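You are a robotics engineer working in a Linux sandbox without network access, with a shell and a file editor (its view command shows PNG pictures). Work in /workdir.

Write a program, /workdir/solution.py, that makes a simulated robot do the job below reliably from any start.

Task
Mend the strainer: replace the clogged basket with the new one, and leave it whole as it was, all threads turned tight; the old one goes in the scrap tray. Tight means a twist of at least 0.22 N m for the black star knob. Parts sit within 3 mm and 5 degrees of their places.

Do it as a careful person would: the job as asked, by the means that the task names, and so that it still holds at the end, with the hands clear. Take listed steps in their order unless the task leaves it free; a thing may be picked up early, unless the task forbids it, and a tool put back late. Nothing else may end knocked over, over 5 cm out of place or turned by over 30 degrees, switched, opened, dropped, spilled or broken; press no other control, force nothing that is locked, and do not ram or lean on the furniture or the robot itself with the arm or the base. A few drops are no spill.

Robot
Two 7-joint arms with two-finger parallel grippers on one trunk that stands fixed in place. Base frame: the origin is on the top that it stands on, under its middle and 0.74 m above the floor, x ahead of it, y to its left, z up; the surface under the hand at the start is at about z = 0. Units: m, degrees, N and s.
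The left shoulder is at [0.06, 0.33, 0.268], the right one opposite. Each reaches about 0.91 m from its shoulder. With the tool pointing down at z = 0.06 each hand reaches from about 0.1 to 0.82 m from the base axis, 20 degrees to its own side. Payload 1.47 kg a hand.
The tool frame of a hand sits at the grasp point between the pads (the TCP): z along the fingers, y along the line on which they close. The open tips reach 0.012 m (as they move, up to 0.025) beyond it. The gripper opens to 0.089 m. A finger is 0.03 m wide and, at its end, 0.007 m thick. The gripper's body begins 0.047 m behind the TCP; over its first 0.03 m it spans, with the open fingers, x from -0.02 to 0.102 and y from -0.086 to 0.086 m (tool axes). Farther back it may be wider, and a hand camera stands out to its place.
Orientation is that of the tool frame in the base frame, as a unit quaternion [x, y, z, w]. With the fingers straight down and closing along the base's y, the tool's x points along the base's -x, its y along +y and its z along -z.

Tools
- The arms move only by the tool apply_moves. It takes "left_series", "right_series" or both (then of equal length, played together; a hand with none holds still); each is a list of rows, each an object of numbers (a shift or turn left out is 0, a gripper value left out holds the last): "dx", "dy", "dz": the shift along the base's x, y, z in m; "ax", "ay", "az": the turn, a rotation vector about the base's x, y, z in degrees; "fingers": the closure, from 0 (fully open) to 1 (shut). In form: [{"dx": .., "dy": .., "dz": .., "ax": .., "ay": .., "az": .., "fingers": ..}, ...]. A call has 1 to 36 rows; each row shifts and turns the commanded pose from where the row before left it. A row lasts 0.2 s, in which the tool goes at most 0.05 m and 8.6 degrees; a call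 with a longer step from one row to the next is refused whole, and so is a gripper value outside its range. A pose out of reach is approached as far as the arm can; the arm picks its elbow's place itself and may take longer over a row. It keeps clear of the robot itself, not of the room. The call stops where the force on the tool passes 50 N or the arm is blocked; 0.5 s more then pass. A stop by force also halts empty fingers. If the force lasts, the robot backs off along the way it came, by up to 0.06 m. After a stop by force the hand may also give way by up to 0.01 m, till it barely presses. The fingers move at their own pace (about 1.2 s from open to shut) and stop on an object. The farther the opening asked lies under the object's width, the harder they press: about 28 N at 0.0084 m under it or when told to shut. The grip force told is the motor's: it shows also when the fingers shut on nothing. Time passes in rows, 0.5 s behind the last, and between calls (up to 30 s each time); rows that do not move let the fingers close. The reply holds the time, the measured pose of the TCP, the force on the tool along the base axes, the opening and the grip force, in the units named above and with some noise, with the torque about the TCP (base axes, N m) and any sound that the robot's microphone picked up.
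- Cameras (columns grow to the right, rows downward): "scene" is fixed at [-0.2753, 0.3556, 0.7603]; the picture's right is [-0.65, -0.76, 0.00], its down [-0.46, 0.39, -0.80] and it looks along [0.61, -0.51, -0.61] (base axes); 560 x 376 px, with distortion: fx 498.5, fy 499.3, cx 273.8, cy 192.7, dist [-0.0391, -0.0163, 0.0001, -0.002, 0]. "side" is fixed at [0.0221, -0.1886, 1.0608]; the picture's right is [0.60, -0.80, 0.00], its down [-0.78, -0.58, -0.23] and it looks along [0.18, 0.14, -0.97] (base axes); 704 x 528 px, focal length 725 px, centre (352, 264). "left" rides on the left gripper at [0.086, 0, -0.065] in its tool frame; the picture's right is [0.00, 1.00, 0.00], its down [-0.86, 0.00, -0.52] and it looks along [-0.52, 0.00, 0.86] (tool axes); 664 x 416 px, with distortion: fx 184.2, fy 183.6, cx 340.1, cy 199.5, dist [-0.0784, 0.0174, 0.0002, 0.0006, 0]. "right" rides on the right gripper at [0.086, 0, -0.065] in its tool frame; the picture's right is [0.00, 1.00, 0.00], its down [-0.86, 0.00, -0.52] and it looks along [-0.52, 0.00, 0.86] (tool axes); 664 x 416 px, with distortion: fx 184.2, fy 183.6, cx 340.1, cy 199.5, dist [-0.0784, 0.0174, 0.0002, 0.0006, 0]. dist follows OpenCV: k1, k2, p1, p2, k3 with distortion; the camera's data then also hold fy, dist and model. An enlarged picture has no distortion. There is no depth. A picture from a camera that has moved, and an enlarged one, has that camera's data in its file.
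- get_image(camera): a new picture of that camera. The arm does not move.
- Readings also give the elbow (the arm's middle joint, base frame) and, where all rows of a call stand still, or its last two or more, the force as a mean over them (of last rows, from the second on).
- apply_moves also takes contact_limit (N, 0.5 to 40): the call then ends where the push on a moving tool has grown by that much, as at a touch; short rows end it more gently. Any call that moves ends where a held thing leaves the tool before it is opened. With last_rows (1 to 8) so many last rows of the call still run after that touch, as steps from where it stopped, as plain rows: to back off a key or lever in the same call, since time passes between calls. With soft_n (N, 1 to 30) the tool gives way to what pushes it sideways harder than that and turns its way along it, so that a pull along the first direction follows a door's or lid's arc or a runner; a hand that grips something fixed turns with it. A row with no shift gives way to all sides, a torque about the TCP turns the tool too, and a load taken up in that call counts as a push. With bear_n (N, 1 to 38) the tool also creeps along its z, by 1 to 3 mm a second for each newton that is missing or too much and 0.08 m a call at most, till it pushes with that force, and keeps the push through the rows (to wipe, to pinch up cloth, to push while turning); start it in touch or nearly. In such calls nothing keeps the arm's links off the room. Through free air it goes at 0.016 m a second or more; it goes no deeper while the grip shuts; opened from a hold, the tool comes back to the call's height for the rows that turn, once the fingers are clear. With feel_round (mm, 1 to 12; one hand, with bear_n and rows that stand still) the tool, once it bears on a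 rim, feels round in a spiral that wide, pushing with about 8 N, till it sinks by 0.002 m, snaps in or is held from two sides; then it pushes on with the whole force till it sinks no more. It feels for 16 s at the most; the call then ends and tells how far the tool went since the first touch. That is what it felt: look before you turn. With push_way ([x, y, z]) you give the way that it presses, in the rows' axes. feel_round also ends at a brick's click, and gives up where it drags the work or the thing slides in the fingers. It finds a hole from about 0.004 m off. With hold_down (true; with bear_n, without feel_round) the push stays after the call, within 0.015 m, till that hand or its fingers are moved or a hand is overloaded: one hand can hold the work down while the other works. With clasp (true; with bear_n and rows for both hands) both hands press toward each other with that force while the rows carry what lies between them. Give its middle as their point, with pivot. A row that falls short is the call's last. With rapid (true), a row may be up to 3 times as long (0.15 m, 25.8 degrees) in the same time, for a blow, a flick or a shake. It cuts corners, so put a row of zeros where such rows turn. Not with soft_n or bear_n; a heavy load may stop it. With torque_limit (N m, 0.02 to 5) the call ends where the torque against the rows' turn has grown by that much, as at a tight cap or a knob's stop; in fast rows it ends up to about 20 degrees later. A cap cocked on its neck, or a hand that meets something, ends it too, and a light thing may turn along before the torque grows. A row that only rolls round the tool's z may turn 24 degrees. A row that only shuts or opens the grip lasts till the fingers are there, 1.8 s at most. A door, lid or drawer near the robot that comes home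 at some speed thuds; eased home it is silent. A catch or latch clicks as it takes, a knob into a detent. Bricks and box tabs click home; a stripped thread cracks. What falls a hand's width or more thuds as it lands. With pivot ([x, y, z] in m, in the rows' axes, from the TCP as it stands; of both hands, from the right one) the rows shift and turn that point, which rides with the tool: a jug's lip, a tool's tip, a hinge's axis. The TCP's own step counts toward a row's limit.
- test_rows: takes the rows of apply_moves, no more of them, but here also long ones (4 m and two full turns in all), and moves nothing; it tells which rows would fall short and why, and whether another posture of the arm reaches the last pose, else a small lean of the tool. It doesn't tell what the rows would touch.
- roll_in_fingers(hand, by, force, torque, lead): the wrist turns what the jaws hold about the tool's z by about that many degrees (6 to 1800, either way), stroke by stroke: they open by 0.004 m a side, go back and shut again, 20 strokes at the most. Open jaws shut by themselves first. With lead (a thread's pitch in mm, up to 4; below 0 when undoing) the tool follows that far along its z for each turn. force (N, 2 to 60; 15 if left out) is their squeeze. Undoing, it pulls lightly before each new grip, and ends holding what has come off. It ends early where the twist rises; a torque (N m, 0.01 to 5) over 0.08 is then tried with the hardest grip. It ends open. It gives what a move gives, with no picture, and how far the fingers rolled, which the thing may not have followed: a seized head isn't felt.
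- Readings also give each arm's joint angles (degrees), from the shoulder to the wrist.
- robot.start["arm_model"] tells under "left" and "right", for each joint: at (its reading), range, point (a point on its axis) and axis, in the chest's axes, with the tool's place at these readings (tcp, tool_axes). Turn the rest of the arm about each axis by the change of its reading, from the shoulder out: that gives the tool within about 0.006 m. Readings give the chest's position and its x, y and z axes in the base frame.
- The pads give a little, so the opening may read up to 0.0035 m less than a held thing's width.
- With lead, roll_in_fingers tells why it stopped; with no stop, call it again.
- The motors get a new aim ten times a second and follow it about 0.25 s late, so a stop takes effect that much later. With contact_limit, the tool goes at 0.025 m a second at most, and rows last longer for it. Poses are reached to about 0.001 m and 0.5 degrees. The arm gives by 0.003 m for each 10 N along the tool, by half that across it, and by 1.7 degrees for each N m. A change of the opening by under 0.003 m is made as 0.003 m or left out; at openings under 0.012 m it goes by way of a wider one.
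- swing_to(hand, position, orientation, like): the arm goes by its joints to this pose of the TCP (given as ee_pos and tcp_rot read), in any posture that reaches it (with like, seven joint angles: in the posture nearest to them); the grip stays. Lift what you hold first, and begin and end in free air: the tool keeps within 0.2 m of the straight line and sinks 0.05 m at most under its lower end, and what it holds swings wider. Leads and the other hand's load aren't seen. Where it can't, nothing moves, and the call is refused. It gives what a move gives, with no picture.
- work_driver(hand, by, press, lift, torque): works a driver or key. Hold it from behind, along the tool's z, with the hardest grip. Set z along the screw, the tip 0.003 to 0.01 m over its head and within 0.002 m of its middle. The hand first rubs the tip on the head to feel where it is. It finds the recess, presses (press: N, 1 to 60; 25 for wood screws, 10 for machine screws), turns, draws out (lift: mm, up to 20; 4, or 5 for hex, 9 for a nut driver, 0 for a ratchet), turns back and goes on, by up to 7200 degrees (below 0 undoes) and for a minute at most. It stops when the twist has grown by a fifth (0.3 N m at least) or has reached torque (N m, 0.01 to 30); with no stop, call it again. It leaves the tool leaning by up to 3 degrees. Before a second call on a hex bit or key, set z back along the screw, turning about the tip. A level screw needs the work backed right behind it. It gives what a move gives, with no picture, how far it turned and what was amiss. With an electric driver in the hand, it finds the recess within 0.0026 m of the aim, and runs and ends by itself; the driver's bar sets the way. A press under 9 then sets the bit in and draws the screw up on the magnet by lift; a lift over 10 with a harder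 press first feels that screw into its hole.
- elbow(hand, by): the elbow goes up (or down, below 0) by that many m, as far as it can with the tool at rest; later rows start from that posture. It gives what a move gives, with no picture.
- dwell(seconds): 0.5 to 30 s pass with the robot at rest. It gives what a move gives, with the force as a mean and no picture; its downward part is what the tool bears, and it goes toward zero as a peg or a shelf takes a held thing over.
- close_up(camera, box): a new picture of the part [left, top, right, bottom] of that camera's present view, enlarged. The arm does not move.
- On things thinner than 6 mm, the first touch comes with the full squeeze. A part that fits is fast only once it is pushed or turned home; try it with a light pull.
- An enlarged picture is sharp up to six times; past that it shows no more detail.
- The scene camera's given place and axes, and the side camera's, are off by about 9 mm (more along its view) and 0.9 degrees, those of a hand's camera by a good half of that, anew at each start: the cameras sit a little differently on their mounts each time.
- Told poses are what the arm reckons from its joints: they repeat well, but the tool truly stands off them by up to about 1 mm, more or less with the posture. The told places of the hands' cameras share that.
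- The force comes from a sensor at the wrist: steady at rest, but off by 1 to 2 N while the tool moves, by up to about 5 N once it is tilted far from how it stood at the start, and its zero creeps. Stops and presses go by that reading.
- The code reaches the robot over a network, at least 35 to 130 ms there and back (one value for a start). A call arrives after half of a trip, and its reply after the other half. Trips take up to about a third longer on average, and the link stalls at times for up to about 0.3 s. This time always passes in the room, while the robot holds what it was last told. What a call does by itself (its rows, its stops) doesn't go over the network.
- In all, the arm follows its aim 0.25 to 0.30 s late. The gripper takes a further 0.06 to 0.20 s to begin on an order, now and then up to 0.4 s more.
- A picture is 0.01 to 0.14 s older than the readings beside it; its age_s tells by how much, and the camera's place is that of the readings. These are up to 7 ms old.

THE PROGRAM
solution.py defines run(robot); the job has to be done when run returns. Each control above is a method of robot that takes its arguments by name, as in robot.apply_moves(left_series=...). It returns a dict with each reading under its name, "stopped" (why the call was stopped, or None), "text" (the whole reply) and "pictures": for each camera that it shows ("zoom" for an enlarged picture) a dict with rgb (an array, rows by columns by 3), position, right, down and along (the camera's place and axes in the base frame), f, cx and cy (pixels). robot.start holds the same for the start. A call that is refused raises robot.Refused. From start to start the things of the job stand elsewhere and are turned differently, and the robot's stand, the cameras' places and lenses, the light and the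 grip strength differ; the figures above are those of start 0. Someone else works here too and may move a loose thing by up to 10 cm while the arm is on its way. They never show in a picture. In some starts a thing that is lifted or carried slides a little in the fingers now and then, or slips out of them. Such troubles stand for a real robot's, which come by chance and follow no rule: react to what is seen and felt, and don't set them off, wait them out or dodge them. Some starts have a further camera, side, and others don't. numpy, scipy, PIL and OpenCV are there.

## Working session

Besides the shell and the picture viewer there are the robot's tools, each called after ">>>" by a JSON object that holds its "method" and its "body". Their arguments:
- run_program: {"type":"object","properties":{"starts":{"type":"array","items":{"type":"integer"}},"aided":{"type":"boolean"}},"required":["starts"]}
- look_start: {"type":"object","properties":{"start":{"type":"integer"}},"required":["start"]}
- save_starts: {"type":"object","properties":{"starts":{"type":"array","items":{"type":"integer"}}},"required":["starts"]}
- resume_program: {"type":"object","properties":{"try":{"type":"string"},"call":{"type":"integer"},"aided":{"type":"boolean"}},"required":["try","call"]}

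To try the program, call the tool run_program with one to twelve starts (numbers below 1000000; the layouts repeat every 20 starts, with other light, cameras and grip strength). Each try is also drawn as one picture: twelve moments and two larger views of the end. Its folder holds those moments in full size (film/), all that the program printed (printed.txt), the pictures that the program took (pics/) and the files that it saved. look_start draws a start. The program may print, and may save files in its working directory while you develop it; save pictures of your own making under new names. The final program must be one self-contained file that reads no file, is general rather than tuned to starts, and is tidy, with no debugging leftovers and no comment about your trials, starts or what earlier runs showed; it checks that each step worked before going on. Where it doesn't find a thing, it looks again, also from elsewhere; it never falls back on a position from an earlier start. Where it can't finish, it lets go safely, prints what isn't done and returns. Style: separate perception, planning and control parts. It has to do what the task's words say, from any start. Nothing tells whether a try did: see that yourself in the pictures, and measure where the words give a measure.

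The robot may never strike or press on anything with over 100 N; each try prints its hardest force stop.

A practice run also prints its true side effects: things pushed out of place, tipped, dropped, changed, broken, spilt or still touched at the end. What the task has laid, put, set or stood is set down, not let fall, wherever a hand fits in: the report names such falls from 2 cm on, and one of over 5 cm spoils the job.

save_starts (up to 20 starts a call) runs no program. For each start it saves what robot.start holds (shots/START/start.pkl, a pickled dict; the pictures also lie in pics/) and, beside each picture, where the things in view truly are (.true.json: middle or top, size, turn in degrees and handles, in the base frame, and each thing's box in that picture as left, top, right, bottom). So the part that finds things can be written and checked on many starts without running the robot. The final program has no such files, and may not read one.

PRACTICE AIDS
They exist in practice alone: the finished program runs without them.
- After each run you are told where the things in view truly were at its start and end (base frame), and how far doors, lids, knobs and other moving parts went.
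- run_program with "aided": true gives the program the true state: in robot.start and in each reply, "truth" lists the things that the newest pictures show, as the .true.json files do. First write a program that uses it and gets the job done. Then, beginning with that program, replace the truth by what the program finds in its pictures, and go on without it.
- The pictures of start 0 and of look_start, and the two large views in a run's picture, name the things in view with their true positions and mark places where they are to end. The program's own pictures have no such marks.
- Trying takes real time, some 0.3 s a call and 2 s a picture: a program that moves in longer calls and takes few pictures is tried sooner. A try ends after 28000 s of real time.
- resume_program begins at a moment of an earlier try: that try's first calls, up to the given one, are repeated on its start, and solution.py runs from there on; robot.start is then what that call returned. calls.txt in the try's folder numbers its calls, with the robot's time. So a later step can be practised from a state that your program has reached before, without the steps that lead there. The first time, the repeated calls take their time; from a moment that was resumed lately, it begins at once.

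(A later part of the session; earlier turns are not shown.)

```bash
cd /workdir && cat dev/ev.sh dev/lg.sh dev/sd.py dev/dropper.py; tail -30 runs/023_start500/log.txt | cut -c1-260; tail -5 runs/023_start500/calls.txt | cut -c1-300
```

```text
#!/bin/sh
# ev.sh run from to : condensed events
dev/lg.sh $1 $2 $3 ${4:-125} | grep -v ' cand \| grips \|fetch\|let_go\|go_home\|set_down\| felt False\| gap ' | cut -d' ' -f2,4- | sed 's/ j -\?[0-9]* -\?[0-9]* -\?[0-9]* e -\?[0-9]*//; s/the hand met something on its way to/BUMP/; s/was not where it should be//' | head -${5:-45}
#!/bin/sh
# lg.sh run_start from to [width]
grep -v '   ~' /workdir/runs/$1/log.txt | awk -v a=$2 -v b=$3 '$1+0>=a && $1+0<=b && $1 ~ /^[0-9]+$/' | grep -v 'changed by as much' | sed 's/  */ /g; s/the commanded pose.*//; s/right hand/RH/; s/left hand/LH/' | awk '/test_rows/{n++; if(n==1){w=$0; sub(/.*\(row [0-9]*: /,"",w); sub(/;.*/,"",w)}; next} {if(n) printf "   [%d short: %s]\n", n, w; n=0; print}' | cut -c1-${4:-150}
import sys,glob,time,pickle,os
exec(''.join(open(f).read() for f in sorted(glob.glob('/workdir/src/[123]*.py'))),globals())
np.set_printoptions(precision=3,suppress=True,linewidth=200)
PARTS={p.name:p for p in (*KNOBS,BAR,BELL,PLUG,OLD_BASKET,NEW_BASKET,TRAY)}
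NAMES={'knob':'knob','bar':'clamp bar','bell':'bell','plug':'plug','old basket':'clogged','new basket':'new basket','tray':'tray'}
def mkview(d):
    L=Lens(); L.mount=Pose(*d['mount']); L.table_colour=d['table']; return View(d['pic'],L,Pose(*d['tool']),d['gap'])
def load(f):
    d=pickle.load(open(f,'rb')); sc=Scene(Pose(*d['site'])); sc.poses={PARTS[n]:Pose(*q) for n,q in d['poses'].items()}
    sc.ground=Ground.__new__(Ground); sc.ground.height=d['ground'].astype(float)/(500 if d['ground'].dtype==np.uint8 else 1); sc.ground.bumps=[]; part=PARTS[d['part']]
    others=[sc.poses[p](p.height/2*UP) for p in sc.poses if p is not part and p.kind==part.kind]
    T=[t for t in d['truth'] if NAMES[part.kind] in t['name'] and 'valve' not in t['name'] and 'centre' in t and all(np.linalg.norm(o-t['centre'])>.02 for o in others)]
    return d,sc,part,[mkview(v) for v in d['views']],T[0] if T else None
def files(pat='*',what='m_*'): return sorted(glob.glob(f'/workdir/runs/{pat}/{what}.pkl'),key=lambda f:(f.split('/')[-2],int(f.split('/')[-1][:-4].split('_')[1])))
def tag(f): return f.split('/')[-2].replace('_start','.')+'/'+f.split('/')[-1][:-4]
def sheet(ims,cols,w,h,out='t'):
    rows=-(-len(ims)//cols); M=np.zeros((rows*h,cols*w,3),np.uint8)
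    for i,(im,txt) in enumerate(ims):
        a=cv2.resize(np.clip(im,0,255).astype(np.uint8),(w,h),interpolation=cv2.INTER_AREA); cv2.putText(a,txt,(2,11),0,.38,(255,255,0),1); M[i//cols*h:][:h,i%cols*w:][:,:w]=a
    cv2.imwrite(f'/workdir/v/{out}.png',M[...,::-1])
import json
from PIL import Image
def raw(run,n):
    f=sorted(g for g in glob.glob(f'/workdir/runs/{run}/pics/*_*t.png'))
    L={'left':Lens(),'right':Lens()}; V=[]
    for g in f[:n]:
        j=json.load(open(g[:-3]+'json')); j['rgb']=np.array(Image.open(g).convert('RGB'))
        cam=Pose(j['position'],np.column_stack([j['right'],j['down'],j['along']]))
        tool=cam@Pose([.086,0,-.065],Rotation.from_matrix(np.array([[0,1,0],[-.857,0,-.515],[-.515,0,.857]]).T).as_matrix()).inverse()
        V.append(View(j,L['left' if 'left' in g else 'right'],tool,.089))
    return V
# dev: takes the strainer apart, then lets parts fall to try the recovery
class _Stand(TableGoal):
    def reached(self): return standing(self.scene.poses[self.part]) and not self.scene.on_strainer(self.part)
_T0 = _time.time()
def _run(robot):
    w = Worker(robot); rng = np.random.default_rng(int(robot.start['left_ee_pos'][0] * 1e5) + int(robot.start['pictures']['left']['rgb'].sum()))
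    w.survey()
    parts = [*KNOBS, BAR, BELL, PLUG]
    for p in parts: w.take_off(p)
    order = [PLUG, KNOBS[0], BELL, NEW_BASKET, BAR, KNOBS[1], PLUG, BELL, NEW_BASKET, KNOBS[0], NEW_BASKET]; gone = set()
    k = int(rng.integers(11))
    for p in order[k:] + order[:k]:
        if p in gone or _S['t'] > 1700 or _time.time() - _T0 > 2400: continue
        g = _Stand(w.scene, p, [w.main])
        def drop():
            if not w.arm.load: w.fetch(p, g)
            _S['want'] = None
            a = w.arm; goal = w.scene.site.p; start = a.tool
            share = rng.uniform(.1, .8); spot = start.p + share * (goal - start.p)
            lift, flight = w.planner().routes(start, Pose([spot[0], spot[1], start.p[2] + rng.uniform(.06, .15)], start.R), loaded_points(p, a.held))[0]
            a.follow([lift, flight]); d = unit((goal - start.p) * (1 - UP)) * .02
            a.load = None; a.play([dict(fingers_row(a.gap + .012), dz=.005, dx=d[0] / 4, dy=d[1] / 4)] + [dict(dz=.005, dx=d[0] / 2, dy=d[1] / 2)] * 2); a.load = p
            _log('DROP', p.name, a.tool.p); w.note_loss(p); w.back_off(); return True
        try:
            w.keep_trying(drop); t0 = _S['t']; w.keep_trying(w.advance, p, g); _log('RECOVERED', p.name, round(_S['t'] - t0))
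        except Trouble as e:
            _log('GAVE UP', p.name, e); gone.add(p); w.missing.clear()
            if w.arm.load: w.arm.release(.089)
 261  408.4       . test_rows  | left hand would fall short: row 1, 2, 3, 4, 5, 6, 7, 8, 9, 10, 11, 12, 13, 14, 15, 16, 17, 18, 19, 20, 21, 22, 23, 24, 25, 26, 27, 28, 29, 30, 31, 32 (row 1: the arm woul
 261  408.4      at left [ 0.1065 -0.1479  0.1241] yaw 60 lean 0 NONE j -57 19 49 e -1
 261  408.4    !! Trouble the magnet plug is out of reach
 261  408.4  Traceback (most recent call last):
  File "solution.py", line 2103, in run
    try: _run(_Spy(robot))
         ~~~~^^^^^^^^^^^^^
  File "solution.py", line 2114, in _run
    for p in parts: w.take_off(p)
                    ~~~~~~~~~~^^^
  File "solution.py", line 2076, in g
    try: r = f(self, *a, **k)
             ~^^^^^^^^^^^^^^^
  File "solution.py", line 1955, in take_off
    self.keep_trying(self.advance, part, TableGoal(self.scene, part, [self.main]))
    ~~~~~~~~~~~~~~~~^^^^^^^^^^^^^^^^^^^^^^^^^^^^^^^^^^^^^^^^^^^^^^^^^^^^^^^^^^^^^^
  File "solution.py", line 1635, in keep_trying
    if step(*arguments):
       ~~~~^^^^^^^^^^^^
  File "solution.py", line 1865, in advance
    self.fetch(part, goal)
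    ~~~~~~~~~~^^^^^^^^^^^^
  File "solution.py", line 2076, in g
    try: r = f(self, *a, **k)
             ~^^^^^^^^^^^^^^^
  File "solution.py", line 1787, in fetch
    raise Trouble(f'the {part.name} is out of reach')
<run_path>.Trouble: the magnet plug is out of reach

 261  408.4  END
257 409.1 s test_rows
258 409.2 s test_rows
259 409.4 s test_rows
260 409.4 s test_rows
261 409.5 s test_rows
```

```bash
cd /workdir && grep -v '   ~' runs/023_start500/log.txt | awk '$1+0>=195 && $1+0<=226' | cut -c1-330 | sed 's/row 1, 2, 3.*(row/(row/' | head -50
```

```text
 197  347.3      at left [0.1483 0.0071 0.212 ] yaw -45 lean 0 cost 0.1 j 29 16 63 e -1
 198  349.7       felt False dz -0.8 [-0.8  0.1 -0.9]
 199  349.7       rest bar 0.83 [0.1483 0.0079 0.1518] yaw 135 tilt 0 err [ 0.3  0.9 -0.2] ttilt 0
 200  351.3      gap 0.03
 200  351.3   set_down TableGoal
 202  358.5      at left [ 0.5309 -0.1193  0.0519] yaw -15 lean -0 cost 4.9 j 16 -15 56 e -0
 203  358.5      held bar 0.85 moved [ 0.9 -1.   0.2] lean -0.1 err [ 0.2 -0.2 -0.8] ttilt 0
 207  361.9      at left [ 0.5292 -0.1202  0.0514] yaw -15 lean 0 cost 4.9 j 17 -15 56 e -0
 208  364.3        . apply_moves stopped in row 8 (left hand): the force on the tool changed by as much as was asked; the commanded pose now li | 
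 208  364.3      felt True dz 3.1 [-0.6  0.6  0.5]
 208  364.3   let_go clamp bar
 211  367.3      at left [ 0.5304 -0.1202  0.0592] yaw -15 lean 0 cost 0.0 j 16 -14 57 e -0
 212  367.3      rest bar 0.87 [ 0.5292 -0.119   0.    ] yaw -15 tilt 0 err [-0.8  0.   0. ] ttilt 0
 212  367.3  take_off bell cover
 212  367.3   fetch bell cover TableGoal
 212  367.3      grips left 0.0s [(0.1, 0, 0), (0.6, -90, 0), (2.2, 180, 0)]
 214  373.0      at left [0.148  0.0081 0.2137] yaw -0 lean -0 cost 0.1 j 27 14 63 e -1
 215  373.0      rest bell 0.72 [0.1485 0.0081 0.044 ] yaw 135 tilt 0 err [ 0.5  1.1 -0. ] ttilt 0
 215  373.0      grips left 0.0s [(0.1, 0, 0), (0.6, -90, 0), (2.2, 180, 0)]
 219  376.4      at left [0.1486 0.008  0.2138] yaw -0 lean 0 cost 0.1 j 27 14 63 e -1
 220  381.8       felt False dz -1.0 [-0.8  0.  -0.8]
 221  381.8       rest bell 0.57 [0.1481 0.0083 0.0441] yaw 134 tilt 0 err [0.1 1.3 0.1] ttilt 0
 222  383.9      gap 0.0695
 222  383.9   set_down TableGoal
 224  389.1        . apply_moves  | left hand out of reach, approached as far as the arm can: row 22 (row 22: the arm would meet the other arm; short by 0.007 m and 1.0 degrees)
 224  389.1      !! Setback a pose was out of reach
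 225  391.8      . apply_moves  | left hand out of reach, approached as far as the arm can: row 2 (row 2: the arm would meet the other arm; short by 0.017 m and 0.0 degrees)
 225  391.8    !! Setback a pose was out of reach
 225  391.8   set_down TableGoal
 226  391.8       . test_rows  | left hand would fall short: row 1 (row 1: the arm would meet the other arm; short by 0.027 m and 1.0 degrees; another posture of the arm reaches the last pose)
```

```bash
cd /workdir && grep -n 'blocked\|force on the tool passed\|passes' runs/023_*/log.txt | cut -c1-250 | head -20; for s in 504 510 511; do n=$(grep -n 'blocked' runs/023_start$s/log.txt | head -1 | cut -d: -f1); sed -n "$((n-3)),$((n+3))p" runs/023_start$s/log.txt | cut -c1-220; echo; done
```

```text
runs/023_start504/log.txt:369: 698 1015.3       . apply_moves stopped in row 13 (right hand): the arm was blocked (forearm on something outside); the commanded pose is now  | 
runs/023_start504/log.txt:370: 698 1015.3     !! Setback stopped in row 13 (right hand): the arm was blocked (forearm on something outside); the commanded pose is now the measured one
runs/023_start504/log.txt:453: 907 1323.5       . apply_moves stopped in row 12 (right hand): the arm was blocked (forearm on something outside); the commanded pose is now  | 
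runs/023_start504/log.txt:454: 907 1323.5     !! Setback stopped in row 12 (right hand): the arm was blocked (forearm on something outside); the commanded pose is now the measured one
runs/023_start504/log.txt:516:1058 1546.1       . apply_moves stopped in row 5 (right hand): the arm was blocked (forearm on something outside); the commanded pose is now t | 
runs/023_start504/log.txt:517:1058 1546.1     !! Setback stopped in row 5 (right hand): the arm was blocked (forearm on something outside); the commanded pose is now the measured one
runs/023_start504/log.txt:593:1250 1814.8       . apply_moves stopped in row 9 (right hand): the arm was blocked (forearm on something outside); the commanded pose is now t | 
runs/023_start504/log.txt:594:1250 1814.8     !! Setback stopped in row 9 (right hand): the arm was blocked (forearm on something outside); the commanded pose is now the measured one
runs/023_start510/log.txt:417: 755 1085.7       . apply_moves stopped in row 8 (left hand): the arm was blocked (forearm on something outside); the commanded pose is now th | 
runs/023_start510/log.txt:418: 755 1085.7     !! Setback stopped in row 8 (left hand): the arm was blocked (forearm on something outside); the commanded pose is now the measured one
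runs/023_start510/log.txt:420: 761 1091.8       . apply_moves stopped in row 8 (left hand): the arm was blocked; the commanded pose is now the measured one | 
runs/023_start510/log.txt:421: 761 1091.8     !! Setback stopped in row 8 (left hand): the arm was blocked; the commanded pose is now the measured one
runs/023_start510/log.txt:432: 790 1132.5       . apply_moves stopped in row 16 (left hand): the arm was blocked (forearm on something outside); the commanded pose is now t | 
runs/023_start510/log.txt:433: 790 1132.5     !! Setback stopped in row 16 (left hand): the arm was blocked (forearm on something outside); the commanded pose is now the measured one
runs/023_start510/log.txt:444: 820 1171.1       . apply_moves stopped in row 15 (left hand): the arm was blocked (forearm on something outside); the commanded pose is now t | 
runs/023_start510/log.txt:445: 820 1171.1     !! Setback stopped in row 15 (left hand): the arm was blocked (forearm on something outside); the commanded pose is now the measured one
runs/023_start510/log.txt:480: 871 1203.0      . swing_to stopped (left hand): the arm was blocked; the commanded pose is now the measured one | 
runs/023_start510/log.txt:483: 878 1216.2       . apply_moves stopped in row 16 (left hand): the arm was blocked (forearm on something outside); the commanded pose is now t | 
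runs/023_start510/log.txt:484: 878 1216.2     !! Setback stopped in row 16 (left hand): the arm was blocked (forearm on something outside); the commanded pose is now the measured one
runs/023_start510/log.txt:495: 907 1253.9       . apply_moves stopped in row 15 (left hand): the arm was blocked (forearm on something outside); the commanded pose is now t | 
 690 1003.1     at right [ 0.3216 -0.143   0.2993] yaw 106 lean 0 cost 0.1 j -4 -2 78 e -0
 691 1003.1     identify bar 3s 0.06 [ 0.3896 -0.1116  0.    ] yaw 161 tilt 0 err [ -37.4 -207.6   -9. ] ttilt 90
 695 1012.2     at right [ 0.1273 -0.0928  0.3001] yaw 4 lean 0 cost 0.1 j 29 24 91 e -4
 698 1015.3       . apply_moves stopped in row 13 (right hand): the arm was blocked (forearm on something outside); the commanded pose is now  | 
 698 1015.3     !! Setback stopped in row 13 (right hand): the arm was blocked (forearm on something outside); the commanded pose is now the measured one
 701 1018.5  search clamp bar
 705 1024.0     at right [0.4387 0.0729 0.3003] yaw 47 lean -0 cost 0.0 j 18 -5 79 e -0

 748 1070.0     at left [0.6174 0.0705 0.2999] yaw 48 lean -0 NONE j -0 0 85 e -0
 748 1070.0     at left [0.6174 0.0705 0.2999] yaw 48 lean -0 NONE j -0 0 85 e -0
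 752 1082.8     at left [0.2415 0.2891 0.3001] yaw 118 lean -0 cost 1.3 j 0 0 92 e -0
 755 1085.7       . apply_moves stopped in row 8 (left hand): the arm was blocked (forearm on something outside); the commanded pose is now th | 
 755 1085.7     !! Setback stopped in row 8 (left hand): the arm was blocked (forearm on something outside); the commanded pose is now the measured one
 759 1089.7  search magnet plug
 761 1091.8       . apply_moves stopped in row 8 (left hand): the arm was blocked; the commanded pose is now the measured one | 

 457  712.4     new [[0.414, -0.404]] truth [([0.158, 0.269, 0.016], 90), ([0.341, 0.052, 0.011], 0)]
 457  712.4     cand knob 3.7s [(0.16, [0.396, -0.623], 0), (0.16, [0.366, -0.623], 0), (0.16, [0.048, -0.029], 0)]
 461  722.8     at right [ 0.4145 -0.3646  0.3001] yaw -52 lean 0 cost 1.6 j -28 -13 77 e -1
 464  726.2       . apply_moves stopped in row 10 (right hand): the arm was blocked (forearm on something outside); the commanded pose is now  | 
 464  726.2     !! Setback stopped in row 10 (right hand): the arm was blocked (forearm on something outside); the commanded pose is now the measured one
 466  728.6  search second knob
 469  733.8     at right [0.4716 0.0354 0.2999] yaw 42 lean -0 cost 0.0 j -18 5 79 e -0
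```

```bash
cd /workdir && ls runs/*/m_*_id.pkl | cut -d/ -f2 | cut -d_ -f1 | sort | uniq -c; grep -h ' identify \| seated ' runs/023_*/log.txt | awk '{k=$4; if($4=="new"||$4=="old") k=$4"b"; print k}' | sort | uniq -c; grep ' identify knob' runs/023_*/log.txt | awk '$6>=0.36' | sed 's/runs.023_start//; s/log.txt//; s/  */ /g' | cut -c1-150
```

```text
     71 014
    445 015
     12 017
      4 021
      4 022
    441 023
     71 bar
     48 bell
    221 knob
     80 newb
     49 plug
501/: 606 906.2 identify knob 2s 0.23 [ 0.3122 -0.4256 0.017 ] yaw 172 tilt 91 err [ 8.9 -190.8 -4.1] ttilt 0
501/: 626 942.1 identify knob 4s 0.32 [ 0.298 -0.3868 0.0094] yaw -47 tilt 55 err [ -7.2 -171.8 -5.3] ttilt 0
501/: 641 964.9 identify knob 1s 0.12 [ 0.1637 -0.2438 0.0173] yaw 52 tilt 56 err [-132.2 -19. 2.5] ttilt 0
501/: 651 978.2 identify knob 5s 0.46 [ 0.3514 -0.4791 0.0205] yaw -91 tilt 90 err [ 35.4 -254.8 -0.5] ttilt 0
501/: 691 1031.4 identify knob 2s 0.08 [ 0.2505 -0.2549 0.0166] yaw 176 tilt 88 err [-54.3 -20. -4. ] ttilt 0
501/: 701 1046.5 identify knob 2s 0.17 [ 0.6559 -0.186 0.0161] yaw -152 tilt 85 err [344.4 46.9 -4. ] ttilt 0
501/: 714 1068.6 identify knob 3s 0.12 [ 0.6855 -0.2698 0.0179] yaw -162 tilt 95 err [378.7 -35. -4.1] ttilt 0
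501/: 728 1094.1 identify knob 2s 0.37 [ 0.2082 -0.4578 0.0177] yaw 102 tilt 95 err [ -85.9 -233.2 -4.2] ttilt 0
501/: 743 1116.1 identify knob 4s 0.20 [ 0.694 -0.2188 0.0173] yaw 27 tilt 92 err [393.2 -4.9 -4.1] ttilt 0
501/: 758 1138.1 identify knob 3s 0.34 [ 0.3037 -0.2215 0.0001] yaw 29 tilt 0 err [-1.3 2.5 -9.9] ttilt 0
501/: 773 1168.1 identify knob 2s 0.23 [ 0.1723 -0.2342 0.008 ] yaw 28 tilt 0 err [-132.7 -10.2 -2. ] ttilt 0
501/: 782 1184.1 identify knob 10s 0.54 [ 0.3559 -0.4577 0.02 ] yaw -95 tilt 89 err [ 39.9 -233. -0.8] ttilt 0
501/: 809 1232.3 identify knob 3s 0.20 [ 0.6381 -0.1614 0.0174] yaw -67 tilt 93 err [322.7 59.1 -4.1] ttilt 0
501/: 819 1248.2 identify knob 3s 0.40 [ 0.3096 -0.1482 0.0163] yaw 87 tilt 88 err [15.6 75.8 -4.3] ttilt 0
501/: 834 1273.7 identify knob 3s 0.16 [ 0.6724 -0.1758 0.0178] yaw -60 tilt 95 err [357.2 44.2 -4.2] ttilt 0
501/: 849 1300.2 identify knob 2s 0.45 [ 0.2102 -0.4424 0.0168] yaw 85 tilt 89 err [ -83.8 -218.9 -3.9] ttilt 0
501/: 895 1362.1 identify knob 3s 0.40 [ 0.2105 -0.4454 0.0177] yaw 88 tilt 91 err [ -83.5 -222.1 -3.5] ttilt 0
501/: 918 1394.6 identify knob 3s 0.41 [ 0.3096 -0.1486 0.0164] yaw 87 tilt 88 err [15.6 75.5 -4.1] ttilt 0
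501/: 940 1427.7 identify knob 2s 0.27 [ 0.2551 -0.4243 0.0173] yaw -161 tilt 90 err [ -53.4 -189.9 -3.8] ttilt 0
501/: 965 1444.8 identify knob 2s 0.23 [-0.118 0.2715 0.0084] yaw -134 tilt 50 err [-387.4 240.5 4.5] ttilt 0
501/: 980 1470.4 identify knob 1s 0.19 [ 0.4991 -0.361 0.0169] yaw -167 tilt 90 err [ 191.6 -126.3 -4.1] ttilt 0
501/: 993 1487.8 identify knob 4s 0.45 [ 0.3079 -0.425 0.0167] yaw 177 tilt 88 err [ 2.9 -190. -4. ] ttilt 0
501/:1040 1558.9 identify knob 3s 0.39 [ 0.2079 -0.4479 0.0173] yaw 88 tilt 92 err [ -86.2 -225.2 -4.2] ttilt 0
501/:1060 1590.2 identify knob 2s 0.36 [ 0.3037 -0.2216 0.0001] yaw 29 tilt 0 err [-1.3 2.4 -9.9] ttilt 0
501/:1083 1629.9 identify knob 3s 0.39 [ 0.2091 -0.4799 0.0172] yaw 86 tilt 89 err [ -84.9 -256.4 -3.6] ttilt 0
501/:1091 1644.6 identify knob 2s 0.38 [ 0.3396 -0.1482 0.0175] yaw -86 tilt 92 err [23.6 75.7 -3.9] ttilt 0
501/:1116 1688.0 identify knob 7s 0.48 [ 0.302 -0.5774 0.021 ] yaw 175 tilt 89 err [ -2.5 -342.4 0.3] ttilt 0
501/:1151 1743.2 identify knob 2s 0.39 [ 0.3057 -0.226 0.0001] yaw 31 tilt 0 err [ 0.7 -2. -9.9] ttilt 0
501/:1195 1815.6 identify knob 3s 0.38 [ 0.2088 -0.4885 0.0172] yaw 87 tilt 90 err [ -85.2 -264.9 -3.8] ttilt 0
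501/:1229 1874.7 identify knob 8s 0.50 [ 0.3047 -0.5769 0.0208] yaw 174 tilt 88 err [ 0.2 -341.9 0.2] ttilt 0
501/:1273 1955.4 identify knob 2s 0.39 [ 0.3043 -0.2219 0.0001] yaw 30 tilt 0 err [-0.7 2.1 -9.9] ttilt 0
501/:1296 1998.9 identify knob 10s 0.47 [ 0.3002 -0.576 0.0206] yaw 175 tilt 88 err [ -4.3 -341. -0.1] ttilt 0
501/:1337 2067.7 identify knob 3s 0.42 [ 0.3045 -0.222 0.0001] yaw 29 tilt 0 err [-0.5 2. -9.9] ttilt 0
502/: 398 644.2 identify knob 3s 0.25 [ 0.1868 -0.0901 0.0171] yaw -16 tilt 91 err [-125.6 -180.6 5.8] ttilt 0
502/: 408 662.1 identify knob 2s 0.54 [ 0.3317 -0.3491 0.0163] yaw 177 tilt 90 err [ 1.2 -0.2 0.3] ttilt 90
505/: 335 534.7 identify knob 2s 0.28 [0.24 0.6347 0.0159] yaw -142 tilt 85 err [-446.8 343.4 0.8] ttilt 90
505/: 346 554.3 identify knob 2s 0.42 [ 0.1582 -0.0895 0.017 ] yaw 40 tilt 90 err [-153.8 -119. 5.9] ttilt 0
505/: 388 601.5 identify knob 2s 0.00 [-0.2 0.0255 0.0172] yaw -38 tilt 91 err [-526.1 -3.9 6. ] ttilt 0
505/: 408 637.8 identify knob 2s 0.51 [ 0.4845 -0.444 0.0089] yaw -1 tilt 53 err [ 171.7 -471.2 4.5] ttilt 0
505/: 994 1471.2 identify knob 3s 0.50 [0.1612 0.0541 0.009 ] yaw 89 tilt 55 err [-1. 1.3 0.4] ttilt 55
506/: 368 546.4 identify knob 2s 0.60 [ 0.3888 -0.0218 0.0219] yaw -132 tilt 180 err [-0.2 -0.8 -0.1] ttilt 180
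506/: 412 605.3 identify knob 3s 0.71 [ 0.5382 -0.1025 -0. ] yaw 22 tilt 0 err [ 0.2 -0.5 -0. ] ttilt 0
506/: 693 984.6 identify knob 2s 0.26 [0.2081 0.0584 0.0171] yaw -42 tilt 90 err [-36.3 -94.8 2. ] ttilt 55
506/: 703 999.9 identify knob 3s 0.52 [0.236 0.1359 0.0086] yaw 122 tilt 55 err [-0.1 -0.1 -0.1] ttilt 55
509/: 310 497.7 identify knob 2s 0.59 [ 0.3081 -0.0573 0.0001] yaw 24 tilt 0 err [0.1 0.7 0.1] ttilt 0
509/: 346 550.2 identify knob 2s 0.18 [ 0.3286 -0.2819 0.0174] yaw -34 tilt 91 err [ 131.1 -371.8 6.2] ttilt 0
509/: 380 569.7 identify knob 2s 0.14 [-0.167 0.2274 0.0078] yaw -144 tilt 44 err [-365.7 146.4 4.7] ttilt 0
509/: 395 593.6 identify knob 3s 0.54 [0.3504 0.118 0.0088] yaw -40 tilt 55 err [-0.2 0.2 0.2] ttilt 55
509/: 794 1072.8 identify knob 2s 0.13 [-0.1659 0.2414 0.0077] yaw -141 tilt 44 err [-364.5 160.4 4.7] ttilt 0
509/: 822 1120.9 identify knob 2s 0.00 [ 0.1182 -0.193 0.0171] yaw -167 tilt 55 err [ -99.4 -128.3 -36.6] ttilt 42
509/: 832 1137.9 identify knob 10s 0.49 [ 0.1851 -0.2921 0.0221] yaw 77 tilt 96 err [ -15. -236.6 -39.2] ttilt 42
509/: 855 1179.8 identify knob 2s 0.16 [ 0.2804 -0.0766 0.0163] yaw -55 tilt 88 err [ 61.9 -23.5 -43.2] ttilt 42
509/: 884 1227.8 identify knob 3s 0.10 [ 0.1298 -0.091 0.0104] yaw 48 tilt 60 err [-70.7 -31.3 -44.1] ttilt 42
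509/: 898 1257.9 identify knob 2s 0.00 [ 0.1211 -0.1921 0.0172] yaw -169 tilt 55 err [ -96.3 -127. -36.5] ttilt 42
509/: 908 1274.8 identify knob 10s 0.44 [ 0.1845 -0.2935 0.022 ] yaw 76 tilt 95 err [ -15.3 -237.7 -39. ] ttilt 42
509/: 952 1353.4 identify knob 2s 0.00 [ 0.1203 -0.1942 0.0173] yaw -174 tilt 55 err [ -96.7 -128.5 -36.4] ttilt 42
509/: 961 1369.8 identify knob 10s 0.50 [ 0.1744 -0.3175 0.022 ] yaw 76 tilt 96 err [ -25.7 -262.1 -39.2] ttilt 42
509/:1021 1476.1 identify knob 13s 0.54 [ 0.1899 -0.2844 0.0222] yaw 80 tilt 98 err [ -10.1 -228.8 -39.3] ttilt 42
509/:1084 1590.1 identify knob 8s 0.47 [ 0.1889 -0.2883 0.0217] yaw 76 tilt 95 err [ -11. -232.6 -39.3] ttilt 42
509/:1131 1676.3 identify knob 7s 0.46 [ 0.1751 -0.3163 0.0222] yaw 79 tilt 95 err [ -24.6 -260. -38.8] ttilt 42
509/:1195 1774.4 identify knob 8s 0.48 [ 0.1888 -0.2873 0.0219] yaw 78 tilt 96 err [ -11.1 -231.6 -39.3] ttilt 42
509/:1244 1859.7 identify knob 8s 0.51 [ 0.186 -0.2926 0.022 ] yaw 79 tilt 97 err [ -14. -237. -39.4] ttilt 42
509/:1302 1966.3 identify knob 10s 0.52 [ 0.187 -0.2908 0.0221] yaw 79 tilt 97 err [ -13. -235.1 -39.3] ttilt 42
509/:1349 2057.0 identify knob 10s 0.52 [ 0.1879 -0.2882 0.022 ] yaw 80 tilt 98 err [ -12.2 -232.6 -39.5] ttilt 42
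509/:1395 2144.9 identify knob 9s 0.45 [ 0.1755 -0.3158 0.0222] yaw 82 tilt 96 err [ -24.1 -259.2 -39. ] ttilt 42
509/:1437 2225.2 identify knob 9s 0.42 [ 0.179 -0.3082 0.0217] yaw 78 tilt 94 err [ -20.7 -251.7 -39.1] ttilt 42
510/: 287 453.6 identify knob 2s 0.54 [0.6628 0.2132 0.0219] yaw -139 tilt 180 err [-0.2 0.2 -0.1] ttilt 180
510/: 349 545.3 identify knob 2s 0.64 [ 0.3906 -0.2455 -0. ] yaw 37 tilt 0 err [-0.4 1.5 -0. ] ttilt 0
510/: 518 757.5 identify knob 3s 0.65 [0.2526 0.0483 0.0001] yaw 14 tilt 0 err [-0.4 1.3 0.1] ttilt 0
510/: 564 818.8 identify knob 2s 0.65 [ 0.3907 -0.2458 0.0001] yaw 37 tilt 0 err [0.7 1.2 0.1] ttilt 0
511/: 416 616.1 identify knob 2s 0.01 [ 0.4034 -0.0979 0.017 ] yaw -175 tilt 55 err [ 55.7 -143.9 12.3] ttilt 0
511/: 426 629.1 identify knob 9s 0.36 [0.1688 0.0436 0.021 ] yaw -6 tilt 90 err [-173.3 -19.3 10. ] ttilt 0
511/: 495 777.3 identify knob 2s 0.01 [ 0.4035 -0.0969 0.0175] yaw -177 tilt 58 err [ 55.8 -142.5 12.4] ttilt 0
511/: 505 790.5 identify knob 9s 0.42 [0.2102 0.0427 0.0212] yaw 0 tilt 92 err [-131.2 -20.3 9.8] ttilt 0
511/: 551 869.3 identify knob 2s 0.22 [0.2524 0.0059 0.0173] yaw -71 tilt 92 err [-99.2 -49.2 5.9] ttilt 0
511/: 559 880.6 identify knob 2s 0.33 [0.1651 0.2627 0.0162] yaw -139 tilt 89 err [-0.5 1.7 0.5] ttilt 90
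511/: 578 909.8 identify knob 3s 0.29 [0.1658 0.262 0.0169] yaw -135 tilt 90 err [0. 0.9 0.8] ttilt 90
511/: 596 940.0 identify knob 1s 0.00 [ 0.4252 -0.1088 0.017 ] yaw -170 tilt 54 err [ 76.9 -155.8 12.5] ttilt 0
511/: 611 962.0 identify knob 9s 0.58 [0.1807 0.0433 0.0222] yaw 12 tilt 98 err [-160.4 -19.6 9.8] ttilt 0
511/: 634 1004.4 identify knob 3s 0.27 [ 0.2285 -0.0074 0.0171] yaw 97 tilt 94 err [-101.5 -59.3 5.3] ttilt 0
511/: 643 1016.9 identify knob 2s 0.31 [0.1655 0.262 0.0167] yaw -139 tilt 89 err [0. 1. 0.9] ttilt 90
511/: 666 1052.5 identify knob 4s 0.34 [0.1653 0.262 0.0162] yaw -140 tilt 88 err [-0.3 0.9 0.6] ttilt 90
511/: 684 1085.3 identify knob 1s 0.01 [ 0.4236 -0.1074 0.0172] yaw 174 tilt 55 err [ 77. -152.4 12.5] ttilt 0
511/: 694 1100.7 identify knob 9s 0.56 [0.1973 0.0432 0.0224] yaw 15 tilt 98 err [-143.5 -19.7 9.8] ttilt 0
511/: 721 1145.9 identify knob 3s 0.23 [0.1651 0.262 0.0162] yaw -143 tilt 88 err [0. 1.4 0.5] ttilt 90
511/: 742 1180.7 identify knob 4s 0.31 [0.1654 0.2623 0.0164] yaw -134 tilt 91 err [-0.1 1.3 0.2] ttilt 90
511/: 761 1215.5 identify knob 1s 0.01 [ 0.4202 -0.1179 0.0172] yaw -166 tilt 55 err [ 71.4 -165.3 12.5] ttilt 0
511/: 771 1231.0 identify knob 10s 0.52 [0.1982 0.0433 0.0221] yaw 9 tilt 97 err [-143.3 -19.6 9.8] ttilt 0
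511/: 804 1297.8 identify knob 3s 0.31 [0.1652 0.2625 0.0167] yaw -137 tilt 89 err [-0.4 1.4 0.8] ttilt 90
511/: 819 1324.8 identify knob 2s 0.21 [ 0.0985 -0.061 0.0177] yaw -95 tilt 92 err [-253.4 -111.6 6.4] ttilt 0
511/: 834 1346.3 identify knob 4s 0.32 [0.1656 0.2619 0.0168] yaw -137 tilt 90 err [0.1 0.9 0.8] ttilt 90
511/: 852 1376.0 identify knob 2s 0.00 [ 0.4234 -0.108 0.0172] yaw 173 tilt 55 err [ 76.8 -152.9 12.5] ttilt 0
511/: 862 1391.5 identify knob 10s 0.53 [0.153 0.0453 0.0222] yaw 10 tilt 98 err [-188.7 -17.5 9.6] ttilt 0
511/: 884 1434.8 identify knob 3s 0.34 [0.1654 0.2617 0.0168] yaw -139 tilt 89 err [-0.2 0.6 1. ] ttilt 90
511/: 909 1473.7 identify knob 4s 0.31 [0.1657 0.2619 0.0163] yaw -135 tilt 91 err [0.2 1. 0.1] ttilt 90
511/: 929 1510.5 identify knob 1s 0.01 [ 0.4254 -0.1087 0.0172] yaw -168 tilt 55 err [ 76.8 -155.8 12.5] ttilt 0
511/: 938 1525.0 identify knob 10s 0.60 [0.1673 0.0442 0.0223] yaw 8 tilt 98 err [-174.5 -18.6 9.8] ttilt 0
511/: 964 1570.8 identify knob 3s 0.33 [0.1654 0.2621 0.0163] yaw -140 tilt 89 err [-0.1 1.1 0.6] ttilt 90
511/: 989 1609.9 identify knob 4s 0.33 [0.1653 0.2622 0.0165] yaw -137 tilt 90 err [-0.3 1.2 0.5] ttilt 90
511/:1028 1674.0 identify knob 9s 0.55 [0.15 0.0455 0.0223] yaw 8 tilt 98 err [-191.9 -17.4 9.8] ttilt 0
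511/:1071 1744.8 identify knob 3s 0.36 [0.165 0.2622 0.0165] yaw -137 tilt 90 err [-0.5 1.1 0.5] ttilt 90
511/:1115 1815.5 identify knob 9s 0.45 [0.1648 0.0451 0.0225] yaw 11 tilt 98 err [-176.9 -17.8 9.9] ttilt 0
511/:1200 1949.8 identify knob 9s 0.58 [0.1478 0.0454 0.0221] yaw 9 tilt 98 err [-194.1 -17.5 9.5] ttilt 0
511/:1283 2094.7 identify knob 10s 0.57 [0.1526 0.0451 0.0222] yaw 7 tilt 97 err [-189.3 -17.7 9.8] ttilt 0
511/:1366 2234.1 identify knob 9s 0.51 [0.1761 0.044 0.0219] yaw 7 tilt 98 err [-166.1 -18.9 9.4] ttilt 0
511/:1453 2375.2 identify knob 9s 0.54 [0.1464 0.0457 0.0223] yaw 8 tilt 98 err [-195.5 -17.1 9.8] ttilt 0
511/:1558 2548.8 identify knob 9s 0.58 [0.1535 0.0451 0.0222] yaw 8 tilt 98 err [-188.4 -17.8 9.8] ttilt 0
513/: 392 589.2 identify knob 2s 0.61 [ 0.5566 -0.1502 -0.0002] yaw 11 tilt 0 err [-0.4 -0.2 -0.2] ttilt 0
513/: 550 806.5 identify knob 2s 0.15 [ 0.4308 -0.2208 0.0178] yaw 14 tilt 93 err [ 92.3 -302.6 6.1] ttilt 0
513/: 575 841.3 identify knob 3s 0.16 [ 0.4043 -0.2025 0.0182] yaw -179 tilt 96 err [ 66.2 -262.7 6. ] ttilt 0
513/: 585 855.7 identify knob 2s 0.59 [ 0.9073 -0.0846 -0.0001] yaw 45 tilt 0 err [-0.7 -0.6 -0.1] ttilt 0
513/:1099 1585.8 identify knob 3s 0.56 [0.555 0.2233 0.0219] yaw -130 tilt 180 err [-0. 0.3 -0.1] ttilt 180
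513/:1130 1642.0 identify knob 3s 0.59 [0.5549 0.2232 0.0218] yaw -130 tilt 180 err [-0.1 0.2 -0.2] ttilt 180
513/:1176 1723.3 identify knob 2s 0.46 [0.2504 0.0068 0.0154] yaw -137 tilt 90 err [-1.1 -0.2 -0.6] ttilt 90
514/: 325 523.4 identify knob 2s 0.54 [ 0.2002 0.0971 -0.0002] yaw 53 tilt 0 err [-0.8 -1.9 -0.2] ttilt 0
514/: 368 584.2 identify knob 3s 0.54 [0.2321 0.1325 0.0082] yaw 158 tilt 55 err [ 0.1 -1.5 -0.5] ttilt 55
514/: 938 1355.2 identify knob 2s 0.54 [-0.0954 -0.0837 0.0219] yaw -169 tilt 180 err [ 0.6 -0.7 -0.1] ttilt 180
518/: 330 482.4 identify knob 1s 0.08 [-0.1213 -0.1898 0.0092] yaw -135 tilt 55 err [-450.3 -299.8 4.5] ttilt 0
518/: 370 519.0 identify knob 3s 0.10 [-0.1214 -0.1471 0.0091] yaw -135 tilt 55 err [-450.5 -257.2 4.3] ttilt 0
518/: 389 548.7 identify knob 1s 0.02 [ 0.1776 -0.1372 0.0176] yaw -170 tilt 58 err [-150.1 -241.9 12.4] ttilt 0
518/: 399 561.5 identify knob 9s 0.40 [ 0.2054 -0.269 0.0221] yaw 79 tilt 95 err [-104.4 -383. 10.1] ttilt 0
518/: 457 637.4 identify knob 3s 0.18 [ 0.2624 -0.687 0.0154] yaw -15 tilt 81 err [ -57.5 -807.9 6. ] ttilt 0
518/: 475 666.3 identify knob 2s 0.20 [ 0.2109 -0.0359 0.0181] yaw -76 tilt 94 err [-120. -147.2 6.2] ttilt 0
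518/: 486 685.1 identify knob 2s 0.16 [ 0.1221 -0.7158 0.0178] yaw -80 tilt 95 err [-208.8 -826. 5.8] ttilt 0
518/: 506 715.5 identify knob 2s 0.04 [ 0.174 -0.1392 0.0173] yaw -176 tilt 57 err [-152.7 -242.8 12.3] ttilt 0
518/: 516 731.3 identify knob 9s 0.58 [ 0.2059 -0.2687 0.0226] yaw 85 tilt 99 err [-103.9 -382.4 9.9] ttilt 0
518/: 540 771.9 identify knob 2s 0.12 [ 0.2363 -0.7174 0.0185] yaw -166 tilt 99 err [ -83.5 -816.5 5.8] ttilt 0
518/: 554 799.2 identify knob 2s 0.14 [ 0.1235 -0.7158 0.018 ] yaw -81 tilt 95 err [-207.5 -825.9 6. ] ttilt 0
518/: 574 830.0 identify knob 2s 0.05 [ 0.0655 -0.1427 0.0167] yaw 107 tilt 89 err [-244.1 -249.3 5.9] ttilt 0
518/: 589 856.1 identify knob 2s 0.03 [ 0.1745 -0.1388 0.0173] yaw -176 tilt 57 err [-152.4 -242.6 12.3] ttilt 0
518/: 596 869.4 identify knob 9s 0.54 [ 0.2043 -0.2706 0.0223] yaw 85 tilt 98 err [-105.3 -383.9 9.8] ttilt 0
518/: 622 915.8 identify knob 3s 0.02 [-0.224 -0.2497 0.0165] yaw 113 tilt 89 err [-534.1 -354.9 5.7] ttilt 0
518/: 644 956.5 identify knob 2s 0.03 [ 0.1752 -0.1388 0.0175] yaw -177 tilt 58 err [-151.5 -242.3 12.4] ttilt 0
518/: 652 970.8 identify knob 9s 0.48 [ 0.2109 -0.253 0.0219] yaw 75 tilt 95 err [ -99.1 -367.4 9.9] ttilt 0
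518/: 682 1025.0 identify knob 2s 0.13 [ 0.1237 -0.7175 0.0176] yaw -81 tilt 95 err [-207.2 -827.5 5.6] ttilt 0
518/: 707 1061.5 identify knob 3s 0.05 [ 0.0649 -0.1363 0.0169] yaw 102 tilt 90 err [-244.3 -244. 6. ] ttilt 0
518/: 722 1088.7 identify knob 2s 0.03 [ 0.1804 -0.1369 0.0174] yaw -169 tilt 58 err [-147.4 -241.8 12.3] ttilt 0
518/: 732 1104.4 identify knob 11s 0.53 [ 0.2111 -0.252 0.0222] yaw 83 tilt 98 err [ -98.8 -365.9 9.7] ttilt 0
518/: 808 1208.5 identify knob 3s 0.21 [ 0.2904 -0.385 0.0174] yaw 162 tilt 92 err [ -25.4 -484.9 6. ] ttilt 0
518/: 831 1249.9 identify knob 2s 0.04 [ 0.1735 -0.1396 0.0175] yaw -177 tilt 58 err [-153.3 -243.3 12.4] ttilt 0
518/: 841 1266.0 identify knob 10s 0.57 [ 0.2014 -0.279 0.0221] yaw 85 tilt 99 err [-108.4 -392.5 9.4] ttilt 0
518/: 866 1308.8 identify knob 3s 0.18 [ 0.2915 -0.3848 0.0174] yaw 161 tilt 91 err [ -24.7 -484.5 6.3] ttilt 0
518/: 876 1326.2 identify knob 3s 0.10 [ 0.242 -0.7177 0.0185] yaw -166 tilt 98 err [ -78.1 -816.8 5.9] ttilt 0
518/: 889 1353.1 identify knob 3s 0.09 [ 0.1327 -0.7156 0.0177] yaw -82 tilt 95 err [-198.3 -825.6 5.9] ttilt 0
518/: 907 1381.0 identify knob 3s 0.04 [ 0.0672 -0.1178 0.0162] yaw 91 tilt 88 err [-241.8 -227.1 5.5] ttilt 0
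518/: 927 1413.9 identify knob 2s 0.03 [ 0.1755 -0.1397 0.0172] yaw -177 tilt 57 err [-151. -243.1 12.1] ttilt 0
518/: 937 1430.0 identify knob 10s 0.55 [ 0.205 -0.2687 0.0223] yaw 83 tilt 98 err [-104.7 -382.6 9.9] ttilt 0
518/: 963 1482.3 identify knob 2s 0.29 [ 0.3632 -0.3645 0.0164] yaw -105 tilt 88 err [ 32.4 -472.4 5.9] ttilt 0
518/: 979 1510.6 identify knob 3s 0.26 [-0.1333 -0.1761 0.0176] yaw -89 tilt 94 err [-464.3 -285.1 5.9] ttilt 0
518/: 994 1536.1 identify knob 2s 0.19 [ 0.2118 -0.0484 0.0177] yaw -78 tilt 94 err [-119.2 -159.4 6. ] ttilt 0
518/:1060 1647.9 identify knob 10s 0.60 [ 0.2165 -0.2589 0.022 ] yaw 83 tilt 98 err [ -93.3 -372.6 9.5] ttilt 0
518/:1119 1755.4 identify knob 2s 0.49 [ 0.3873 -0.3301 0.0161] yaw -113 tilt 86 err [ 56.8 -437.1 5.8] ttilt 0
518/:1228 1886.6 identify knob 8s 0.41 [ 0.2231 -0.2632 0.0217] yaw 78 tilt 93 err [ -86.4 -376.7 10. ] ttilt 0
```

```bash
cd /workdir && grep ' identify new\| seated new' runs/023_*/log.txt | sed 's/runs.023_start//; s/log.txt//; s/  */ /g' | awk '{s=($4=="seated")?$7:$8; if (s>=0.28) print}' | cut -c1-150
```

```text
501/: 476 746.3 identify new basket 2s 0.42 [ 0.1521 -0.3039 0.0203] yaw 164 tilt 87 err [-0.3 0.4 -0.9] ttilt 90
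501/: 502 769.0 identify new basket 2s 0.39 [ 0.1515 -0.304 0.0218] yaw 165 tilt 89 err [ 0.5 0.1 -0.4] ttilt 90
501/: 532 810.5 identify new basket 2s 0.43 [ 0.1654 -0.2328 0.0216] yaw -10 tilt 90 err [ 0.1 0.8 -1.3] ttilt 90
502/: 281 468.2 seated new basket 0.45 [ 0.3106 -0.1 0.0301] yaw 90 tilt 0 err [193.6 -99. 43.1] ttilt 90
502/: 335 539.3 identify new basket 1s 0.58 [0.0847 0.0126 0.0235] yaw 68 tilt 90 err [1.1 0. 0.3] ttilt 90
502/: 477 753.6 identify new basket 2s 0.50 [ 0.2056 -0.0876 0.0227] yaw -131 tilt 90 err [ 0.2 -0.2 -0.1] ttilt 90
502/: 504 795.8 identify new basket 2s 0.49 [ 0.1508 -0.0409 0.0224] yaw 49 tilt 90 err [ 0. -0.4 -0.7] ttilt 90
502/: 586 910.8 identify new basket 1s 0.41 [ 0.1707 -0.012 0.0719] yaw 177 tilt 180 err [ 2.7 0. -0.1] ttilt 180
502/: 688 1056.2 identify new basket 2s 0.42 [ 0.3041 -0.0648 0.0311] yaw 13 tilt 90 err [121.4 -75.8 8.2] ttilt 90
502/: 788 1190.2 identify new basket 2s 0.41 [ 0.2783 -0.1166 0.0324] yaw 125 tilt 92 err [117.7 -73.4 8.3] ttilt 90
502/: 885 1320.6 identify new basket 3s 0.43 [ 0.2985 -0.134 0.0326] yaw 159 tilt 92 err [122.7 -77.4 8.3] ttilt 90
502/: 978 1457.1 identify new basket 3s 0.43 [ 0.2975 -0.1337 0.0324] yaw 156 tilt 92 err [122.9 -77.7 8.3] ttilt 90
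504/: 433 647.9 identify new basket 1s 0.62 [0.5139 0.3364 0.0002] yaw 1 tilt 0 err [-2.1 1.4 0.2] ttilt 0
505/: 831 1249.9 identify new basket 2s 0.43 [ 0.2465 0.0932 -0. ] yaw -1 tilt 0 err [-0.5 -0.8 -0. ] ttilt 0
505/: 866 1295.2 identify new basket 2s 0.49 [0.2272 0.1363 0.0214] yaw -114 tilt 89 err [-0.9 -0.6 -1.1] ttilt 90
505/: 911 1362.7 identify new basket 2s 0.48 [0.2605 0.0939 0.023 ] yaw -113 tilt 90 err [-0.6 1.1 -0.1] ttilt 90
505/: 958 1424.2 identify new basket 2s 0.42 [ 0.2691 -0.0939 -0. ] yaw 1 tilt 0 err [ 0.1 1.1 -0. ] ttilt 0
506/: 530 753.1 identify new basket 2s 0.40 [0.2802 0.1054 0.0226] yaw -82 tilt 91 err [-0.6 -0.6 -0.8] ttilt 90
506/: 561 799.5 identify new basket 2s 0.51 [0.2808 0.1052 0.0228] yaw -84 tilt 90 err [ 0. -0.5 -0.2] ttilt 90
506/: 595 849.2 identify new basket 2s 0.45 [0.2811 0.1033 0.0227] yaw -84 tilt 90 err [ 0.3 -0.6 -0.4] ttilt 90
506/: 643 912.6 identify new basket 1s 0.39 [ 0.241 0.1054 -0.0001] yaw 1 tilt 0 err [ 0. -0.6 -0.1] ttilt 180
506/: 663 935.0 identify new basket 2s 0.48 [ 0.2408 0.1053 -0.0002] yaw -0 tilt 0 err [-0.2 -0.7 -0.2] ttilt 180
506/: 959 1310.8 seated new basket 0.46 [0.1483 0.0058 0.0301] yaw 137 tilt 0 err [-82.7 -78.2 30.1] ttilt 0
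506/: 983 1342.9 seated new basket 0.46 [0.1485 0.0058 0.0299] yaw 137 tilt 0 err [-82.5 -78.2 29.9] ttilt 0
506/:1027 1401.3 identify new basket 2s 0.20 [0.1379 0.1333 0.072 ] yaw 180 tilt 180 err [-93.1 49.3 0. ] ttilt 0
506/:1136 1432.7 identify new basket 3s 0.43 [0.2315 0.0831 0.0002] yaw 0 tilt 0 err [ 0.5 -0.9 0.2] ttilt 0
509/: 289 466.3 identify new basket 1s 0.46 [ 0.1003 -0.1667 -0. ] yaw -0 tilt 0 err [-0.7 0.3 -0. ] ttilt 0
509/: 491 733.7 identify new basket 2s 0.49 [-0.0237 -0.0744 0.022 ] yaw 35 tilt 90 err [-0.1 0.1 -0.8] ttilt 90
509/: 661 921.7 identify new basket 2s 0.48 [ 0.4255 -0.4495 0.0227] yaw -149 tilt 91 err [ 0.7 0.7 -0.7] ttilt 91
509/: 706 977.9 identify new basket 2s 0.45 [ 0.4129 -0.4127 0. ] yaw -0 tilt 0 err [-0.1 0.3 0. ] ttilt 0
510/: 449 669.4 seated new basket 0.44 [0.4999 0.0106 0.0301] yaw -1 tilt 0 err [ 70.9 217.6 43.1] ttilt 91
510/: 467 691.1 seated new basket 0.43 [0.4999 0.0106 0.03 ] yaw -1 tilt 0 err [ 70.9 217.6 43. ] ttilt 91
510/: 582 845.8 identify new basket 1s 0.41 [0.5404 0.1517 0.0001] yaw -0 tilt 0 err [111.4 358.7 13.1] ttilt 91
510/: 615 889.3 identify new basket 2s 0.41 [ 0.5749 0.1748 -0. ] yaw 0 tilt 0 err [145.9 381.8 13. ] ttilt 91
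513/: 285 445.1 identify new basket 1s 0.46 [0.5052 0.1502 0.0221] yaw -168 tilt 90 err [-1. -0.6 -1. ] ttilt 90
513/: 330 509.4 identify new basket 2s 0.55 [ 0.6018 -0.2645 0.0224] yaw 151 tilt 90 err [-0.4 -0.2 -0.9] ttilt 90
513/: 425 632.9 identify new basket 1s 0.54 [ 0.3274 -0.0855 0.0225] yaw 130 tilt 90 err [-1. -0.4 -0.4] ttilt 90
513/: 480 716.0 identify new basket 2s 0.40 [ 0.458 -0.2647 -0.0002] yaw 2 tilt 0 err [ 0. -0.7 -0.2] ttilt 180
513/: 771 1105.4 identify new basket 2s 0.33 [ 0.3987 -0.1852 0.0219] yaw -105 tilt 89 err [ 0.7 -1.5 -9.8] ttilt 71
513/: 791 1129.0 identify new basket 3s 0.29 [ 0.3995 -0.1803 0.0223] yaw -100 tilt 89 err [ 1. 0.2 -9.3] ttilt 71
513/: 820 1169.6 identify new basket 2s 0.30 [0.4641 0.0056 0.0301] yaw 97 tilt 89 err [136.7 186. -1.3] ttilt 71
514/: 753 1089.7 identify new basket 2s 0.43 [ 0.3673 -0.1875 -0. ] yaw 0 tilt 0 err [-0.7 -1.5 -0. ] ttilt 0
514/: 788 1139.8 identify new basket 2s 0.38 [ 0.3242 -0.2753 0.0208] yaw 55 tilt 89 err [-0.3 0.5 -1.3] ttilt 90
514/: 808 1166.1 identify new basket 3s 0.49 [ 0.3838 -0.3172 0.0225] yaw -125 tilt 90 err [-0.5 -1.2 -0.7] ttilt 90
514/: 841 1218.9 identify new basket 2s 0.58 [ 0.3857 -0.3163 0.0226] yaw -125 tilt 90 err [ 1.5 -0.3 -0.6] ttilt 90
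514/: 905 1306.9 identify new basket 2s 0.43 [ 0.2668 0.1181 -0. ] yaw -0 tilt 0 err [ 0.8 -0.9 -0. ] ttilt 0
514/: 976 1410.0 seated new basket 0.37 [ 0.2563 -0.0495 0.0334] yaw 89 tilt 3 err [-208.5 -191.6 46.4] ttilt 90
514/:1004 1451.9 identify new basket 2s 0.27 [ 0.1552 -0.0067 0.072 ] yaw -180 tilt 180 err [-310.8 -147.7 13. ] ttilt 90
514/:1014 1467.2 identify new basket 2s 0.10 [0.3466 0.1902 0.072 ] yaw 180 tilt 180 err [-119.4 49.2 13. ] ttilt 90
514/:1029 1491.2 identify new basket 2s 0.50 [0.4307 0.1478 0.0224] yaw 76 tilt 90 err [-0.4 -2. -0.8] ttilt 90
```

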